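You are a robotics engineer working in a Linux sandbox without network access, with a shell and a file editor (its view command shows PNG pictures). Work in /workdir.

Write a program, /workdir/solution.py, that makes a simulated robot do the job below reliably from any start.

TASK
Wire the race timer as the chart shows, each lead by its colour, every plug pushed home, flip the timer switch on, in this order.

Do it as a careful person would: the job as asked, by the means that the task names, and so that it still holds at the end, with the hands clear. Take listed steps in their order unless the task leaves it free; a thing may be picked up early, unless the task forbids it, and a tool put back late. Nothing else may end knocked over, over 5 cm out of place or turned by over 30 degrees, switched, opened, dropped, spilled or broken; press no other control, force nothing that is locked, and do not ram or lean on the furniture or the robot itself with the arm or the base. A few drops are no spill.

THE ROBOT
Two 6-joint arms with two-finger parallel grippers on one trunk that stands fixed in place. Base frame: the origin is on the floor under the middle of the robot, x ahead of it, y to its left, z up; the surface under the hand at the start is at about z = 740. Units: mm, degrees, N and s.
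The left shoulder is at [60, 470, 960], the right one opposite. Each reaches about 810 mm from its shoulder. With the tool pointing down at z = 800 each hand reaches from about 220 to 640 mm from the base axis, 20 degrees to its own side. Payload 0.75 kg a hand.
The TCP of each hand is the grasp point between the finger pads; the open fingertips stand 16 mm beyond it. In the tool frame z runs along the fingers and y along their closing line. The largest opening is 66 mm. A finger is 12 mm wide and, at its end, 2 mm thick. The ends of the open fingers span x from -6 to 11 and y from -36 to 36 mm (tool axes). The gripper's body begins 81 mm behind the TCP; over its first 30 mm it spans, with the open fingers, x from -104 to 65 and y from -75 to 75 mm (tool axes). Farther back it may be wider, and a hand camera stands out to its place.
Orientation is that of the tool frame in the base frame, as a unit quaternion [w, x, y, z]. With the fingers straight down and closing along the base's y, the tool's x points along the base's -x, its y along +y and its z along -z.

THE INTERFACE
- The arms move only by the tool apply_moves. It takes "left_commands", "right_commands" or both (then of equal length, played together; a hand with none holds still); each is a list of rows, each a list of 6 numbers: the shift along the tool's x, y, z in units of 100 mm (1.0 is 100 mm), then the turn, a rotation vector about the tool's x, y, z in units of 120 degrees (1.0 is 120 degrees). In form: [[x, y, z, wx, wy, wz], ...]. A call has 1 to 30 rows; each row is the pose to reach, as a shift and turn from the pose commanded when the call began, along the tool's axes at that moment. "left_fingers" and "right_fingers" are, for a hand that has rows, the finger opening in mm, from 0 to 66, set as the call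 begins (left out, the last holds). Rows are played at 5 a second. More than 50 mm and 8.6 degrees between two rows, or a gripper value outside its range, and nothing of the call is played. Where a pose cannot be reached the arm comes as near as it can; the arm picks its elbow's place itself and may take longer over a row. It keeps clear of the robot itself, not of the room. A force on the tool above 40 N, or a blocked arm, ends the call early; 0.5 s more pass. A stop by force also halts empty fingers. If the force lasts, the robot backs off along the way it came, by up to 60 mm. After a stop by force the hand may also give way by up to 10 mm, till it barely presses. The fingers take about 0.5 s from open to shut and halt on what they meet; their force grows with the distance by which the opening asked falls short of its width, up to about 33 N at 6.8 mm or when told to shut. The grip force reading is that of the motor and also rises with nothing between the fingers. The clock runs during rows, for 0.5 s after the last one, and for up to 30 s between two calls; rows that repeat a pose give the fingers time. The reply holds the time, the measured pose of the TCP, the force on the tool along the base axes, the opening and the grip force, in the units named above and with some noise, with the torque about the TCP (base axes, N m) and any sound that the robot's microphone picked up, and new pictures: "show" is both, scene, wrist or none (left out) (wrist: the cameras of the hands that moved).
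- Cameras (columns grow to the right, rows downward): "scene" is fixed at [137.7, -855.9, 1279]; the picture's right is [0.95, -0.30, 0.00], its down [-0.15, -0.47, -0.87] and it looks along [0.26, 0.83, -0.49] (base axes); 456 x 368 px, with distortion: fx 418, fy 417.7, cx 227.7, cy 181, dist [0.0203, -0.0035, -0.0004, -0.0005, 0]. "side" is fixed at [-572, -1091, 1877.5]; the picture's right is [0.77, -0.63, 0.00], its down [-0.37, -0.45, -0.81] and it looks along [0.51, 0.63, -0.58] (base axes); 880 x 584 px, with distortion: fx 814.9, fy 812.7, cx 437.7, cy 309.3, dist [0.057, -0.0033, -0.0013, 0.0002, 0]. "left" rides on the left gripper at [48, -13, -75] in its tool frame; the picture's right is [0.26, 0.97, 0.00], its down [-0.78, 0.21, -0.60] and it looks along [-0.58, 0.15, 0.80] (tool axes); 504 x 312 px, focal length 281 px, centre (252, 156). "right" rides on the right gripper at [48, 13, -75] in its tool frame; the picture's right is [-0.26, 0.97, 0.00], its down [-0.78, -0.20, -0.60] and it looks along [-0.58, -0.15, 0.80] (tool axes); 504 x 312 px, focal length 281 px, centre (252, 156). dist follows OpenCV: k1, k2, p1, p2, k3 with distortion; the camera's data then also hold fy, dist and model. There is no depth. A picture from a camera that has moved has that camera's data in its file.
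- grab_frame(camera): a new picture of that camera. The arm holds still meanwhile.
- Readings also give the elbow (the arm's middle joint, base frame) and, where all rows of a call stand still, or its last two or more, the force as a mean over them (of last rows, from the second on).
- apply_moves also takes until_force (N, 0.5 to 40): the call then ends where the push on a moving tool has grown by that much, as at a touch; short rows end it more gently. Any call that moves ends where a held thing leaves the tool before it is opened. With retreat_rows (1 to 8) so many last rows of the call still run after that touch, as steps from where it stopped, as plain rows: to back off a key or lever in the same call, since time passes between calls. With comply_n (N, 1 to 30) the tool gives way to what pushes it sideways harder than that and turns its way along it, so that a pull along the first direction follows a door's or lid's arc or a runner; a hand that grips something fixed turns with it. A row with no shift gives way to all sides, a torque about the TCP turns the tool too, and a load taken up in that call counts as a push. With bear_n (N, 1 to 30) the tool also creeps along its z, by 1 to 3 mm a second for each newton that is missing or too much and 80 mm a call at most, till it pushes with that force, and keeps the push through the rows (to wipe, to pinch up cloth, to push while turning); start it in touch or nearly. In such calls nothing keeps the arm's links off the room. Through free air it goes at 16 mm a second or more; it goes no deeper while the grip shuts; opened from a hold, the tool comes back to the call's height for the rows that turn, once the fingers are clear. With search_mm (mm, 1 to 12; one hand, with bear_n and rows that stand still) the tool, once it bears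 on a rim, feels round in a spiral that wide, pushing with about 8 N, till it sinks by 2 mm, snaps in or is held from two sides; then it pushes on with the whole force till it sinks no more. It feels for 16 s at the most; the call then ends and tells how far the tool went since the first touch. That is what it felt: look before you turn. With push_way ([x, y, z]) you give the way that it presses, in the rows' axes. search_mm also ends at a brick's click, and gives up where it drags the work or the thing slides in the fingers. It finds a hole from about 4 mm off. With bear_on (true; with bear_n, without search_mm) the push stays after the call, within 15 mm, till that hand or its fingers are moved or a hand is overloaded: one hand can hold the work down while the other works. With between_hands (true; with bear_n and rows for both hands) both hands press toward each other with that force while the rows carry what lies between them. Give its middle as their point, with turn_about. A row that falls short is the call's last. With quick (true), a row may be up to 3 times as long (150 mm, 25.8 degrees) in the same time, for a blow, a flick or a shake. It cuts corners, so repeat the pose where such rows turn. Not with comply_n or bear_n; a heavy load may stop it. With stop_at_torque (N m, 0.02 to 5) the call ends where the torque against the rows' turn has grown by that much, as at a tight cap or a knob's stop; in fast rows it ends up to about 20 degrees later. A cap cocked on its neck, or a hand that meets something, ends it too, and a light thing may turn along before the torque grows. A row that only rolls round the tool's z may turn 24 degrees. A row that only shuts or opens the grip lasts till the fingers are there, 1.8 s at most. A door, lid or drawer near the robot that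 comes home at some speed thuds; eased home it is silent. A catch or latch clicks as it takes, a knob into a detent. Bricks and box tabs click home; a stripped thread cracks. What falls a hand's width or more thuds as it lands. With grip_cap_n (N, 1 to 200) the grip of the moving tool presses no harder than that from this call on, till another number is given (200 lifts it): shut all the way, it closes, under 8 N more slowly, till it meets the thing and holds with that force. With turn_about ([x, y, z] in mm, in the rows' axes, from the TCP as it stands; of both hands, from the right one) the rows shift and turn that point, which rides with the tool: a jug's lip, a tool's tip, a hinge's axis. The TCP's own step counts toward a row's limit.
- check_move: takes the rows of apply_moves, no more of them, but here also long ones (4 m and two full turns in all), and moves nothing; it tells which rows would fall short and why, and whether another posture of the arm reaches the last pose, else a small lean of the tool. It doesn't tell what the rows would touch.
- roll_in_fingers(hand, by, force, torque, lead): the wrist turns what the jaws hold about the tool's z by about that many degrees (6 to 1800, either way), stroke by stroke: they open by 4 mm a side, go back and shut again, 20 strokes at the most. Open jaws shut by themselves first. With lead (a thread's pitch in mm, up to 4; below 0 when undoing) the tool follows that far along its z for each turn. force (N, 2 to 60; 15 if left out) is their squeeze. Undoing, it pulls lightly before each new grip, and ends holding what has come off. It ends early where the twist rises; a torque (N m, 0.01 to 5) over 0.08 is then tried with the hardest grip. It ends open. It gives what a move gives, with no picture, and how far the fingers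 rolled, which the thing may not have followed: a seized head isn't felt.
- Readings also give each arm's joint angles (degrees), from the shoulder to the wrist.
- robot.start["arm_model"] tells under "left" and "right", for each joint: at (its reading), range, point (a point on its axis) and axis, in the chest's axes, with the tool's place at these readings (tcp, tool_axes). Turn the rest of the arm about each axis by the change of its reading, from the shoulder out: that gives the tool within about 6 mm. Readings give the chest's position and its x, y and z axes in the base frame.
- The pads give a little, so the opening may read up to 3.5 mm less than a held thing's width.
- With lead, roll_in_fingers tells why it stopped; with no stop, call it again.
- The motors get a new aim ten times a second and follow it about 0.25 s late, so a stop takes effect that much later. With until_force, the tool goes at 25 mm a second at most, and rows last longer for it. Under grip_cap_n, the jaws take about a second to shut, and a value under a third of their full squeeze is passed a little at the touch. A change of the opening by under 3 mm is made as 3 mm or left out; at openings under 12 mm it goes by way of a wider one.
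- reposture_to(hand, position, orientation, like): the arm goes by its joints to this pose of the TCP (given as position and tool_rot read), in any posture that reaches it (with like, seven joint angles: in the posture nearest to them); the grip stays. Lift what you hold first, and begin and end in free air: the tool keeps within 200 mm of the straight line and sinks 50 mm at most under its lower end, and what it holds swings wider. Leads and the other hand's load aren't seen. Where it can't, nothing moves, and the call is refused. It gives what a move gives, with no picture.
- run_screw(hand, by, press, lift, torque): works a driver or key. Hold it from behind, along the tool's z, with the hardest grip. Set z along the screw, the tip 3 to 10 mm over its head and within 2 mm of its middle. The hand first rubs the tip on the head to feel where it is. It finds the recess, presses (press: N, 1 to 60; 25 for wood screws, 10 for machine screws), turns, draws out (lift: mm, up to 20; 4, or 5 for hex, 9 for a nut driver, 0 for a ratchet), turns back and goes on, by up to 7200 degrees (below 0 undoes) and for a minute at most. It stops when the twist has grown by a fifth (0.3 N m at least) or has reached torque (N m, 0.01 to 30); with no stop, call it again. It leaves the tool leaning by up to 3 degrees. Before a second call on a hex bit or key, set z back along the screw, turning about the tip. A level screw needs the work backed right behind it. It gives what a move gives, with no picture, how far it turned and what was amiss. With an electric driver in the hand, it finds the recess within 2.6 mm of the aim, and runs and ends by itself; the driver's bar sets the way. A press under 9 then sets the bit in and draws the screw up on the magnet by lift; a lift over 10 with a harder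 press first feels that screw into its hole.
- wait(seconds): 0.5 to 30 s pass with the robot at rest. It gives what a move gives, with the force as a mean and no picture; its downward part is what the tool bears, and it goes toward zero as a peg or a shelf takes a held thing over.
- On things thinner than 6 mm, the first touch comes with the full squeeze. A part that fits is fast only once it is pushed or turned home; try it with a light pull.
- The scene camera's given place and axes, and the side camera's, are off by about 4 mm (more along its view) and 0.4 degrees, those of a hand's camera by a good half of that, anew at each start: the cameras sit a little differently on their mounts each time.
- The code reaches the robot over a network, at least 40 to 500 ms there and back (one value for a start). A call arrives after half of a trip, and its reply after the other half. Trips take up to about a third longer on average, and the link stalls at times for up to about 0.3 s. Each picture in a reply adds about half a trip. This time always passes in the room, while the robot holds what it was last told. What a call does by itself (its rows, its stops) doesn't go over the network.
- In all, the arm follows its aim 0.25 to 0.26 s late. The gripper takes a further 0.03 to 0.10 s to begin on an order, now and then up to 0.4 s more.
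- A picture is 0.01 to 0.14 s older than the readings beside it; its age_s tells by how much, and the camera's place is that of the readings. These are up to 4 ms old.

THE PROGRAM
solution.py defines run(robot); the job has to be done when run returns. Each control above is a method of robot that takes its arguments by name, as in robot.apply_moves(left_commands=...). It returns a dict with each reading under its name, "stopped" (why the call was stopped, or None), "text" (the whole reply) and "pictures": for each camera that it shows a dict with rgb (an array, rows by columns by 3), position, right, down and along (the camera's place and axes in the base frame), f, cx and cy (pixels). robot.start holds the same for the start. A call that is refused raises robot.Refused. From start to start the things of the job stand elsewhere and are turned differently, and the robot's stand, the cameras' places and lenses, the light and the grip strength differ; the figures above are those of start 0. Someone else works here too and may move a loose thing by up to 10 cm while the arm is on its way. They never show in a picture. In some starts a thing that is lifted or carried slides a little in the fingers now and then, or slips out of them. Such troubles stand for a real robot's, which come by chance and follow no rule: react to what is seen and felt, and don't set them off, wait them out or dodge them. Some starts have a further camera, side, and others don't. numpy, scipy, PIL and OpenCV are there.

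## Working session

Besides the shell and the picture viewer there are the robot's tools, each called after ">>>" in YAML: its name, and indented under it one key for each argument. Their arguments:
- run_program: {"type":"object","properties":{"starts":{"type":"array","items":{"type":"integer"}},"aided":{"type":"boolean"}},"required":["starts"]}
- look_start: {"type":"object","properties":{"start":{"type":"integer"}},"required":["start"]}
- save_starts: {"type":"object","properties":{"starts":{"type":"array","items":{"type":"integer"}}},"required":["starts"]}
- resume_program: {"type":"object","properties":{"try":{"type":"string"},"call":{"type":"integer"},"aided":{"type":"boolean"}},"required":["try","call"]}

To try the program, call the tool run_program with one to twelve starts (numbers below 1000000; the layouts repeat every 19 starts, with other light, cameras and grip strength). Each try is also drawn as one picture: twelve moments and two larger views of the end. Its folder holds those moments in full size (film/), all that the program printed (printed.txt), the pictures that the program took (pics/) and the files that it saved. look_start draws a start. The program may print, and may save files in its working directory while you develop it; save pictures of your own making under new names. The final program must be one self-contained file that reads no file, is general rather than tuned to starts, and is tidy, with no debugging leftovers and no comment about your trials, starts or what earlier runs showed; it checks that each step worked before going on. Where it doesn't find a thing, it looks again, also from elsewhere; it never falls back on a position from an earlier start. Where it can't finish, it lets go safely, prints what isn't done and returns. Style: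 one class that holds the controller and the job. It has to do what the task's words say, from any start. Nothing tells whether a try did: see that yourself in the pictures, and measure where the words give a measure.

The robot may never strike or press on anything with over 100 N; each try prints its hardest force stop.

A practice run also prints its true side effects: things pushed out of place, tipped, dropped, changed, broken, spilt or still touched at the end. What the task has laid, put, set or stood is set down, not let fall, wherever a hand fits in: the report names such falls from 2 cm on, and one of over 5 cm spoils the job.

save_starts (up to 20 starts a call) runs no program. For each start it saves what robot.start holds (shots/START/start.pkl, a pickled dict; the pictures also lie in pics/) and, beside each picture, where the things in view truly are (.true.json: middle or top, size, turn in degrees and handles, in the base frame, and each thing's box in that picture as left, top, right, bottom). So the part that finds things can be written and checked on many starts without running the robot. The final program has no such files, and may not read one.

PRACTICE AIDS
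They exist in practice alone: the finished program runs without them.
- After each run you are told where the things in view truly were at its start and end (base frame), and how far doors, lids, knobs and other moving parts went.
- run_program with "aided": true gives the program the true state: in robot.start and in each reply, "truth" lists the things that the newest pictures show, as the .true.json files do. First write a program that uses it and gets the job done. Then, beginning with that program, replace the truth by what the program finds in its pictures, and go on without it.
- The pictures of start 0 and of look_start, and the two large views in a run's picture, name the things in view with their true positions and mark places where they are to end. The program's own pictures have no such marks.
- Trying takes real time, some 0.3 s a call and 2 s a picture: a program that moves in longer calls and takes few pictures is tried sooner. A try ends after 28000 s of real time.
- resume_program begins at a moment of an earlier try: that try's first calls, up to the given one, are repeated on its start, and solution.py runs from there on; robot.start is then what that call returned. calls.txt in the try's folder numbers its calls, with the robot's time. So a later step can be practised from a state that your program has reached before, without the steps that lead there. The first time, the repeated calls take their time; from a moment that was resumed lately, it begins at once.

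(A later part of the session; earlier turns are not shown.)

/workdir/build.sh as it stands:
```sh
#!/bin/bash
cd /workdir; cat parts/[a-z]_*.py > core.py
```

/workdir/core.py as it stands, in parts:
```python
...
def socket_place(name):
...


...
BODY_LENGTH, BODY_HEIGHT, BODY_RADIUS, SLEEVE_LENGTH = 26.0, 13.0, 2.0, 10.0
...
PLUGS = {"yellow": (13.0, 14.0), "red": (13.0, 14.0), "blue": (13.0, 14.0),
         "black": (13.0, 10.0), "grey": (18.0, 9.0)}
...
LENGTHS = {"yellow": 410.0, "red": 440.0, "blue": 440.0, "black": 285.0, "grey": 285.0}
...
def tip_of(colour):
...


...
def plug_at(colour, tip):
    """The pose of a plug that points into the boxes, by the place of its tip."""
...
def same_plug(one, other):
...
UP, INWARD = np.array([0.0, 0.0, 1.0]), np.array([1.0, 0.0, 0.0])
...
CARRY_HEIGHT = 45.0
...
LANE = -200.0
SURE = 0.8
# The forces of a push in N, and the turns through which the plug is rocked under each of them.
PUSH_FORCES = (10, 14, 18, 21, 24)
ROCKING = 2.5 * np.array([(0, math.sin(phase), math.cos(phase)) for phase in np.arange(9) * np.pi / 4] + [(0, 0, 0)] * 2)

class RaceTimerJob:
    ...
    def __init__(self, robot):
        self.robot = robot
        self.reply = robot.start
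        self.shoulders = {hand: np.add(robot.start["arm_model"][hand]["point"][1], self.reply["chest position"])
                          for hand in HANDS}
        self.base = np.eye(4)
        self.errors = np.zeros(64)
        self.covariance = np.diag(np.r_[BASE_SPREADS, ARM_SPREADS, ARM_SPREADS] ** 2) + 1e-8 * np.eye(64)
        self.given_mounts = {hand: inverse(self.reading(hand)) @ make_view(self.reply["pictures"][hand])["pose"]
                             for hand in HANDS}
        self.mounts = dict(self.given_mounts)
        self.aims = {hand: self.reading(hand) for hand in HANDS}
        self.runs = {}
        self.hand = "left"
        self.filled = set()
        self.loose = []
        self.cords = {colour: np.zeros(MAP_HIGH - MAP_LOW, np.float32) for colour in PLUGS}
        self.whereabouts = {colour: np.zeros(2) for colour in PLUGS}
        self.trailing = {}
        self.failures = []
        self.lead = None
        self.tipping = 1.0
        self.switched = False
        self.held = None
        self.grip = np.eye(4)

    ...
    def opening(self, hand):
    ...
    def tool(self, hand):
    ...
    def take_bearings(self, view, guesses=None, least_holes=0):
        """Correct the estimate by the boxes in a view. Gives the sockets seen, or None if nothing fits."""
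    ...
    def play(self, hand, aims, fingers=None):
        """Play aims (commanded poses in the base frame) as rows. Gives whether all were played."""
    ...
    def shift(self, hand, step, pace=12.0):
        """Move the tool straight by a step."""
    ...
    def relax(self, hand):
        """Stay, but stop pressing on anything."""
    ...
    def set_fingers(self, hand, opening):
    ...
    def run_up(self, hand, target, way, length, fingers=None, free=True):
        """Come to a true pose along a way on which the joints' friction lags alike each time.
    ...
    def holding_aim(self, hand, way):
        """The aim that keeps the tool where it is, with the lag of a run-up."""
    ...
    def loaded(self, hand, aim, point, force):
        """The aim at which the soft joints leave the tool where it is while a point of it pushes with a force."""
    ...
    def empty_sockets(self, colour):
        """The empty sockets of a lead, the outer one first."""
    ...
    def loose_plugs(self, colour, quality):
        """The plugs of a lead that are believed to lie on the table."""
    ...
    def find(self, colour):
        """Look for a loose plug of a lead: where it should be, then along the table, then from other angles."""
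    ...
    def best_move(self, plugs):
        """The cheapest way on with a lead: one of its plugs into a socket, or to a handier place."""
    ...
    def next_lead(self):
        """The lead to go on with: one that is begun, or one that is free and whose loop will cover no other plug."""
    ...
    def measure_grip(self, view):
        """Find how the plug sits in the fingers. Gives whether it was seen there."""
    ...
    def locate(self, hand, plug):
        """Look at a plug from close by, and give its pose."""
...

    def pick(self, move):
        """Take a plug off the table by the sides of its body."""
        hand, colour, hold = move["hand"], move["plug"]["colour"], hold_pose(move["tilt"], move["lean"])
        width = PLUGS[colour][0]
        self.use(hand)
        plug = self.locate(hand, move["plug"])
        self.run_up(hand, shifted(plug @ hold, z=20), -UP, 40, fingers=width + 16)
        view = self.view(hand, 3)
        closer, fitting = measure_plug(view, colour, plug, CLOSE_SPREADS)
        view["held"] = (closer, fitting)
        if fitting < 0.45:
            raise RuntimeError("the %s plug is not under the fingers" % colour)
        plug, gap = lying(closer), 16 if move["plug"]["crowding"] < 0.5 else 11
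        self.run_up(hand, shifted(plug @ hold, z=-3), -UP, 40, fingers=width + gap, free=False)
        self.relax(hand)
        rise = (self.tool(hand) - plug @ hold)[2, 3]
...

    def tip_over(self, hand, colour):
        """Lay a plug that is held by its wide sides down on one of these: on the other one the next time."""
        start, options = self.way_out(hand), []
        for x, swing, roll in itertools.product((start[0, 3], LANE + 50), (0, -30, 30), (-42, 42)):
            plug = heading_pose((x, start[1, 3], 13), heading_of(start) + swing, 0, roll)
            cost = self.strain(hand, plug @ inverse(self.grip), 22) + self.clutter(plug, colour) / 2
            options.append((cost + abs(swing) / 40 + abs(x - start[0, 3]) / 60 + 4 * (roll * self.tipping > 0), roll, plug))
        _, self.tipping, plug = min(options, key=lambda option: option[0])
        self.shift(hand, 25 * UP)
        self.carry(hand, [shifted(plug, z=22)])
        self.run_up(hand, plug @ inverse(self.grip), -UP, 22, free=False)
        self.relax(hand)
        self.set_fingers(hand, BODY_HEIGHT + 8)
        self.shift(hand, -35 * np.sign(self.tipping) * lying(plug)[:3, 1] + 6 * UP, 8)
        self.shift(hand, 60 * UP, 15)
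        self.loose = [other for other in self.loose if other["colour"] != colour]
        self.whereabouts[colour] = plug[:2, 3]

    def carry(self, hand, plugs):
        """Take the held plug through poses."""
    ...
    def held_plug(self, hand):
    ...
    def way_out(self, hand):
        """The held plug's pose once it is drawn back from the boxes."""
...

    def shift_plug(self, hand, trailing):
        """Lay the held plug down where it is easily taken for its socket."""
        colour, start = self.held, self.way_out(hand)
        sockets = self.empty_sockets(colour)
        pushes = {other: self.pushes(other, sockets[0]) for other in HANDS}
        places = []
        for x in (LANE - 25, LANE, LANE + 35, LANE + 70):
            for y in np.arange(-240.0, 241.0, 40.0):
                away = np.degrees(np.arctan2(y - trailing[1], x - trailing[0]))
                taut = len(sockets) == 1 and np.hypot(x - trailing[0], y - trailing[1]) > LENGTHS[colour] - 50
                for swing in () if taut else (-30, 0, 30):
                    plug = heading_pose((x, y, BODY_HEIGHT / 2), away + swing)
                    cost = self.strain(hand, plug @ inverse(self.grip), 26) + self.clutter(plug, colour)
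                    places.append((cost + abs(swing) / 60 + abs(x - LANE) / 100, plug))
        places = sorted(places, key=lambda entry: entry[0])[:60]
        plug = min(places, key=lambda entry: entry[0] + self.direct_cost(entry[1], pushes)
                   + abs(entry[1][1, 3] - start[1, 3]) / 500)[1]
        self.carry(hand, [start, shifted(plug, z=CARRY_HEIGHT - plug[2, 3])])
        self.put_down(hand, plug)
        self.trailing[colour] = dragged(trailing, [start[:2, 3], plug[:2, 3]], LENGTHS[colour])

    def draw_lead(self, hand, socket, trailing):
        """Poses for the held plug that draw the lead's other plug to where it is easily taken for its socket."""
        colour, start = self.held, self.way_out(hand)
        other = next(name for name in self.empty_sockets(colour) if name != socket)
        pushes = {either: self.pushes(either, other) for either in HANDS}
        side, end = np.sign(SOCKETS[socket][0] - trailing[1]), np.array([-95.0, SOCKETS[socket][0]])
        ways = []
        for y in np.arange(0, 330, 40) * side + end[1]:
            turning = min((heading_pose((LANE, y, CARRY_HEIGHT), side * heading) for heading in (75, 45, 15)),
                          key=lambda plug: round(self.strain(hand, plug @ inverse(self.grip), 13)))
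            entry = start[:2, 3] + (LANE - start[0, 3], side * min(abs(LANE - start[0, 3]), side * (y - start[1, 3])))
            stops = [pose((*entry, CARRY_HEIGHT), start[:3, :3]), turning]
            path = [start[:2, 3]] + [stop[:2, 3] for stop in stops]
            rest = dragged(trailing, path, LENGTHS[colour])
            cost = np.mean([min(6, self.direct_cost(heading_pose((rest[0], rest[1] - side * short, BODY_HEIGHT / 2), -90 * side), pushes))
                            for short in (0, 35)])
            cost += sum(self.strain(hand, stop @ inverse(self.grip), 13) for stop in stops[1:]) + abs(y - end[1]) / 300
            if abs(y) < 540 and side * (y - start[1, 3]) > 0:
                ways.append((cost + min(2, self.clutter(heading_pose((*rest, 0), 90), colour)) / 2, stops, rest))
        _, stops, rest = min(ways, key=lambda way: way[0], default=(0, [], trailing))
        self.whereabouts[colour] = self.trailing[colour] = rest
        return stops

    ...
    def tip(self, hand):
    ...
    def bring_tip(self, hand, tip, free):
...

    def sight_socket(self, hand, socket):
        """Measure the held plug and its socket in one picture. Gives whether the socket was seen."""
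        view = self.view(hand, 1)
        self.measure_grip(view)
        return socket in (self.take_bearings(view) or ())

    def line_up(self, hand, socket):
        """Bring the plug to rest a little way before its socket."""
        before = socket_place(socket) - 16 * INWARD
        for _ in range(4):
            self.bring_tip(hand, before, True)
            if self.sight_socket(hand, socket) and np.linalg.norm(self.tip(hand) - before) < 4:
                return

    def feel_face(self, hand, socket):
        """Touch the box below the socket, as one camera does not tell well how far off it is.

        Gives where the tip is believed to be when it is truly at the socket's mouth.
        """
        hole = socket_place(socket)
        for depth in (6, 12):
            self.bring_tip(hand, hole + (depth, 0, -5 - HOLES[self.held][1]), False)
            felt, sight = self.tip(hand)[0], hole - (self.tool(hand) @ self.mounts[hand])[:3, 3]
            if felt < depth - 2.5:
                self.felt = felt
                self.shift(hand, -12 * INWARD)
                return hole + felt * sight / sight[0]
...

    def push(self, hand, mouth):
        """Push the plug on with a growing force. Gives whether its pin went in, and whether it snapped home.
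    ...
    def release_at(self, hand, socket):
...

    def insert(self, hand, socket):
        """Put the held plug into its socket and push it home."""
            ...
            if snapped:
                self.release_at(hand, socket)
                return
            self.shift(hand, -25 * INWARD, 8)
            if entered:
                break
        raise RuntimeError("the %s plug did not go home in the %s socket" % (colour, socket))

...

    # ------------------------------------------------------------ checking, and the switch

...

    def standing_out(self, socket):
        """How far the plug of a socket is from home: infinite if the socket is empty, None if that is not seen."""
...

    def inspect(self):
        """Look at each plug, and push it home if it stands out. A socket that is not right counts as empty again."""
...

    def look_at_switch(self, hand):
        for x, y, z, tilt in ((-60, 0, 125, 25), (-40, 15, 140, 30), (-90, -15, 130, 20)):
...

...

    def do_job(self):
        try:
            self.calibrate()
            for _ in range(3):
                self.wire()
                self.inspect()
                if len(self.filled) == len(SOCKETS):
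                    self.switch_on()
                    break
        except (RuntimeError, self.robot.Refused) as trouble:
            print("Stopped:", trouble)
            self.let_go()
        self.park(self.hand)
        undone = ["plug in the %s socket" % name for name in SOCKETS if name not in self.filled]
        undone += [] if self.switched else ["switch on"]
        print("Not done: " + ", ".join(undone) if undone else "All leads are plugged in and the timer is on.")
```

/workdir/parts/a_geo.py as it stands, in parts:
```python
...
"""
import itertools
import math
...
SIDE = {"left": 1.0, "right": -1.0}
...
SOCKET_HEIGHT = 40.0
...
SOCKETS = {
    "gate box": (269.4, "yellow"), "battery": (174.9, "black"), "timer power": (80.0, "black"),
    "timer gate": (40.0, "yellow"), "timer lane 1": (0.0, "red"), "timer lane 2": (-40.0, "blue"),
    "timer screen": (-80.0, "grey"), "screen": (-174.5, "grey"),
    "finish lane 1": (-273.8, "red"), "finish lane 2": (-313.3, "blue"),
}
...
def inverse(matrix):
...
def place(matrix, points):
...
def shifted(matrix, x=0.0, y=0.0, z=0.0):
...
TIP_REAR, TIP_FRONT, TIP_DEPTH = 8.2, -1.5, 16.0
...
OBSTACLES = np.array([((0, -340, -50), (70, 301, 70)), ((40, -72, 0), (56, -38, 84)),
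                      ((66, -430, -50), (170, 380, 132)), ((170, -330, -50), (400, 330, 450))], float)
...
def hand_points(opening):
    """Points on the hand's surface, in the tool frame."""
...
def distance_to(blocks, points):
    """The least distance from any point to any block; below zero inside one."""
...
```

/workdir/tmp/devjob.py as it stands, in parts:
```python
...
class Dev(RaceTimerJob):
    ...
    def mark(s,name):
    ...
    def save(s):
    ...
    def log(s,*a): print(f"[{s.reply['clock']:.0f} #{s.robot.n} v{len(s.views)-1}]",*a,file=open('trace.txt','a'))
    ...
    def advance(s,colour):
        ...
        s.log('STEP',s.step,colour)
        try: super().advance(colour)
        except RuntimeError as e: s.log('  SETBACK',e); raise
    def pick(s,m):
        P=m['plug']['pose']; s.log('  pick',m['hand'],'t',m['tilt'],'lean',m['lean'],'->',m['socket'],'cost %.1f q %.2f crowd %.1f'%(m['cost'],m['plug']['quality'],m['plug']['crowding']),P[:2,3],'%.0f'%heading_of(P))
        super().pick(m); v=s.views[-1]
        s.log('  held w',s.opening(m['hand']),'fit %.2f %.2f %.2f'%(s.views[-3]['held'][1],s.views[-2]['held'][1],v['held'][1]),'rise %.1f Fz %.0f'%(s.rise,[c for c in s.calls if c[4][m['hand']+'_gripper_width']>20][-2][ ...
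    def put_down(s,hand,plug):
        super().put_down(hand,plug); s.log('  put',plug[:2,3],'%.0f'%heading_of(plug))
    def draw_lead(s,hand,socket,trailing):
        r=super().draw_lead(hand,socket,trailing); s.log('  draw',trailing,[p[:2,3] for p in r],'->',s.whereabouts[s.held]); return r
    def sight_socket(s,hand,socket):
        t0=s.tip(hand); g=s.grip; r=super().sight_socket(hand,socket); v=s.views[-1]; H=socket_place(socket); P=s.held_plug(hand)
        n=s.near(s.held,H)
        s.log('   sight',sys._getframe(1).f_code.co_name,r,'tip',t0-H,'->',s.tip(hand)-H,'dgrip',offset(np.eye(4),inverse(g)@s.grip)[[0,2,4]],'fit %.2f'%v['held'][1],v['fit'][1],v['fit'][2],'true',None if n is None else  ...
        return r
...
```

```bash
cd /workdir; python - <<'E'
import re
p='parts/e_job.py'; s=open(p).read()
def rep(a,b,n=1):
    global s
    assert s.count(a)==n,(a,s.count(a)); s=s.replace(a,b)
rep('''        plug = self.locate(hand, move["plug"])
        self.run_up(hand, shifted(plug @ hold, z=20)''','''        plug = self.locate(hand, move["plug"])
        self.trailing[colour] = self.far_end(move["plug"])
        self.run_up(hand, shifted(plug @ hold, z=20)''')
rep('''    def pick(self, move):''','''    def far_end(self, plug):
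        """About where the other plug of a lead is: as seen, as reckoned from the last move, or straight behind."""
        colour = plug["colour"]
        ends = [(-30, SOCKETS[name][0]) for name in self.filled if SOCKETS[name][1] == colour]
        ends += [other["pose"][:2, 3] for other in self.loose_plugs(colour, 0.7) if not same_plug(other, plug)]
        if colour in self.trailing:
            ends.append(max(self.trailing[colour], self.whereabouts[colour],
                            key=lambda end: np.linalg.norm(end - plug["pose"][:2, 3])))
        return np.array(ends[0]) if ends else place(plug["pose"], (-LENGTHS[colour], 0, 0))[:2]

    def pick(self, move):''')
rep('''    def tip_over(self, hand, colour):''','''    def sits_well(self, socket):
        """Whether the fingers hold enough of the plug, and leave room for it to go home."""
        home = plug_at(self.held, socket_place(socket) + PLUGS[self.held][1] * INWARD)
        x, _, z = place(inverse(self.grip), (TIP_REAR, 0, TIP_DEPTH))
        return x > -12 and z < -1 and distance_to(OBSTACLES, place(home @ inverse(self.grip), hand_points(13))) > 1

    def tip_over(self, hand, colour):''')
rep('''    def shift_plug(self, hand, trailing):
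        """Lay the held plug down where it is easily taken for its socket."""
        colour, start = self.held, self.way_out(hand)
''','''    def shift_plug(self, hand):
        """Lay the held plug down where it is easily taken for its socket."""
        colour, start, trailing = self.held, self.way_out(hand), self.trailing[self.held]
''')
rep('''    def draw_lead(self, hand, socket, trailing):
        """Poses for the held plug that draw the lead's other plug to where it is easily taken for its socket."""
        colour, start = self.held, self.way_out(hand)
''','''    def draw_lead(self, hand, socket):
        """Poses for the held plug that draw the lead's other plug to where it is easily taken for its socket."""
        colour, start, trailing = self.held, self.way_out(hand), self.trailing[self.held]
''')
a=s.index('    def sight_socket'); b=s.index('    def feel_face')
s=s[:a]+'''    def sight_socket(self, hand, socket):
        """Measure the held plug and its socket in one picture. Gives whether each of them was seen."""
        view = self.view(hand, 1)
        return self.measure_grip(view), socket in (self.take_bearings(view) or ())

    def line_up(self, hand, socket):
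        """Bring the plug to rest a little way before its socket."""
        before, misses = socket_place(socket) - 16 * INWARD, 0
        for _ in range(4):
            self.bring_tip(hand, before, True)
            plug_seen, socket_seen = self.sight_socket(hand, socket)
            misses = 0 if plug_seen else misses + 1
            if misses == 2 or self.opening(hand) < 8 or not self.sits_well(socket):
                raise RuntimeError("the %s plug has slipped in the fingers" % self.held)
            if plug_seen and socket_seen and np.linalg.norm(self.tip(hand) - before) < 4:
                return

'''+s[b:]
a=s.index('    def insert(self'); b=s.index('    # ------------------------------------------------------------ checking')
s=s[:a]+'''    def back_off(self, hand):
        """Draw the plug back from its socket, unless that holds it fast. Gives whether it came."""
        start = self.tip(hand)[0]
        self.shift(hand, -14 * INWARD, 6)
        if self.tip(hand)[0] > start - 5:
            self.relax(hand)
            return False
        self.shift(hand, -14 * INWARD)
        return True

    def insert(self, hand, socket):
        """Put the held plug into its socket and push it home."""
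        colour, shifts = self.held, [(0, 0), (0, -1.8), (0, 1.8), (1.8, 0), (-1.8, 0)]
        self.line_up(hand, socket)
        mouth, jams = self.feel_face(hand, socket), 0
        while shifts and jams < 2:
            self.line_up(hand, socket)
            aimed = mouth + (0, shifts[0][0], shifts[0][1] - 0.4)
            self.bring_tip(hand, aimed + (3, 0.6 * SIDE[hand], 0), False)
            point, aim = place(self.grip, tip_of(colour)), self.holding_aim(hand, INWARD)
            self.play(hand, [self.loaded(hand, aim, point, force * INWARD) for force in (3, 6, 8, 8)])
            entered, snapped = self.push(hand, aimed)
            if snapped or not self.back_off(hand):
                self.release_at(hand, socket)
                if not snapped:
                    self.secure(socket)
                return
            jams, shifts = jams + entered, shifts[not entered:]
        raise RuntimeError("the %s plug did not go home in the %s socket" % (colour, socket))

    def advance(self, colour):
        """Make one move with a lead."""
        move = self.best_move(self.find(colour))
        hand, socket = move["hand"], move["socket"]
        self.failures.append(move)
        self.pick(move)
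        if socket is None or not self.sits_well(socket):
            self.shift_plug(hand)
        else:
            stops = self.draw_lead(hand, socket) if len(self.empty_sockets(colour)) == 2 else []
            before = plug_at(colour, socket_place(socket) + (-65, 0, CARRY_HEIGHT - SOCKET_HEIGHT))
            self.carry(hand, [self.way_out(hand)] + stops + [before])
            self.insert(hand, socket)
        self.failures.pop()

    def let_go(self):
        """After a setback, lay down what is held and bring the hand up."""
        hand = self.hand
        self.relax(hand)
        if self.held and self.opening(hand) > 8:
            with contextlib.suppress(RuntimeError):
                self.shift_plug(hand)
            if self.held:
                with contextlib.suppress(RuntimeError):
                    self.shift(hand, (BODY_HEIGHT / 2 - self.held_plug(hand)[2, 3]) * UP)
        if self.held:
            self.whereabouts[self.held], self.held = self.held_plug(hand)[:2, 3], None
        self.relax(hand)
        self.set_fingers(hand, max(28, self.opening(hand)))
        with contextlib.suppress(RuntimeError):
            self.shift(hand, max(0, 90 - self.tool(hand)[2, 3]) * UP, 15)

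    def attempt(self, step, *details):
        """Take a step of the job. Gives whether it went without a setback."""
        try:
            step(*details)
        except (RuntimeError, self.robot.Refused) as setback:
            print("Setback:", setback)
            self.let_go()
            return False
        return True

    def wire(self):
        setbacks = 0
        for _ in range(40):
            self.lead = self.next_lead()
            if self.lead is None or setbacks == 15:
                return
            setbacks += not self.attempt(self.advance, self.lead)

'''+s[b:]
a=s.index('    def inspect(self'); b=s.index('    def look_at_switch')
s=s[:a]+'''    def secure(self, socket):
        """Look at a socket's plug and push it home if it stands out; if it is gone, the socket is empty again."""
        gap = self.standing_out(socket)
        for _ in range(2):
            if gap is not None and HOME < gap < np.inf:
                self.reseat(socket, gap)
                gap = self.standing_out(socket)
        if gap is not None:
            self.gaps[socket] = gap
        if gap == np.inf:
            self.filled.remove(socket)
            self.whereabouts[SOCKETS[socket][1]] = np.array([-60.0, SOCKETS[socket][0]])

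    def inspect(self):
        for socket in sorted(self.filled, key=lambda name: -SIDE[self.hand] * SOCKETS[name][0]):
            self.attempt(self.secure, socket)

    def unwired(self):
        return [name for name in SOCKETS if self.gaps[name] > HOME]

'''+s[b:]
rep('''                self.release_at(hand, socket)
                if not snapped:
                    self.secure(socket)''','''                self.release_at(hand, socket)
                if snapped:
                    self.gaps[socket] = 0.0
                else:
                    self.secure(socket)''')
a=s.index('    def do_job(self')
s=s[:a]+'''    def do_job(self):
        if self.attempt(self.calibrate):
            for _ in range(3):
                self.wire()
                self.inspect()
                if not self.unwired():
                    break
        for _ in range(3):
            if not self.unwired() and not self.switched:
                self.attempt(self.switch_on)
        self.attempt(self.park, self.hand)
        undone = ["plug home in the %s socket" % name for name in self.unwired()]
        undone += [] if self.switched else ["switch on"]
        print("Not done: " + ", ".join(undone) if undone else "All leads are plugged in and the timer is on.")
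'''
open(p,'w').write(s)
p='parts/d_ctl.py'; s=open(p).read()
rep('''        self.filled = set()
''','''        self.filled = set()
        self.gaps = dict.fromkeys(SOCKETS, np.inf)
''')
rep('''SURE = 0.8
''','''SURE = 0.8
# How far out a plug may be measured to stand and still count as home.
HOME = 2.5
''')
open(p,'w').write(s)
p='parts/a_geo.py'; s=open(p).read()
rep('import itertools','import contextlib\nimport itertools')
open(p,'w').write(s)
p='tmp/devjob.py'; s=open(p).read()
rep('''    def draw_lead(s,hand,socket,trailing):
        r=super().draw_lead(hand,socket,trailing);''','''    def draw_lead(s,hand,socket):
        trailing=s.trailing[s.held]; r=super().draw_lead(hand,socket);''')
rep('''        try: super().advance(colour)
        except RuntimeError as e: s.log('  SETBACK',e); raise''','''        super().advance(colour)
    def attempt(s,step,*a):
        def f(*a):
            try: step(*a)
            except RuntimeError as e: s.log('  SETBACK',e); raise
        return super().attempt(f,*a)
    def inspect(s):
        s.ninsp=getattr(s,'ninsp',0)+1; s.mark(f'insp{s.ninsp}'); s.log('INSPECT'); super().inspect()
    def switch_on(s):
        s.mark('switch'); s.log('SWITCH'); super().switch_on()
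    def reseat(s,socket,gap):
        s.log('  reseat',socket); super().reseat(socket,gap)
    def back_off(s,hand):
        x=s.tip(hand)[0]; r=super().back_off(hand); s.log('   back',r,'%.1f'%(s.tip(hand)[0]-x)); return r''')
open(p,'w').write(s)
E
./build.sh; python -c "import core"; cat > solution.py <<'E'
import sys; sys.path.insert(0,'/workdir/tmp')
from devjob import *
def run(robot):
    j=Dev(robot)
    try: j.do_job()
    finally: j.save()
E
python -m pyflakes core.py 2>/dev/null | head
```

```text
(no output)
```

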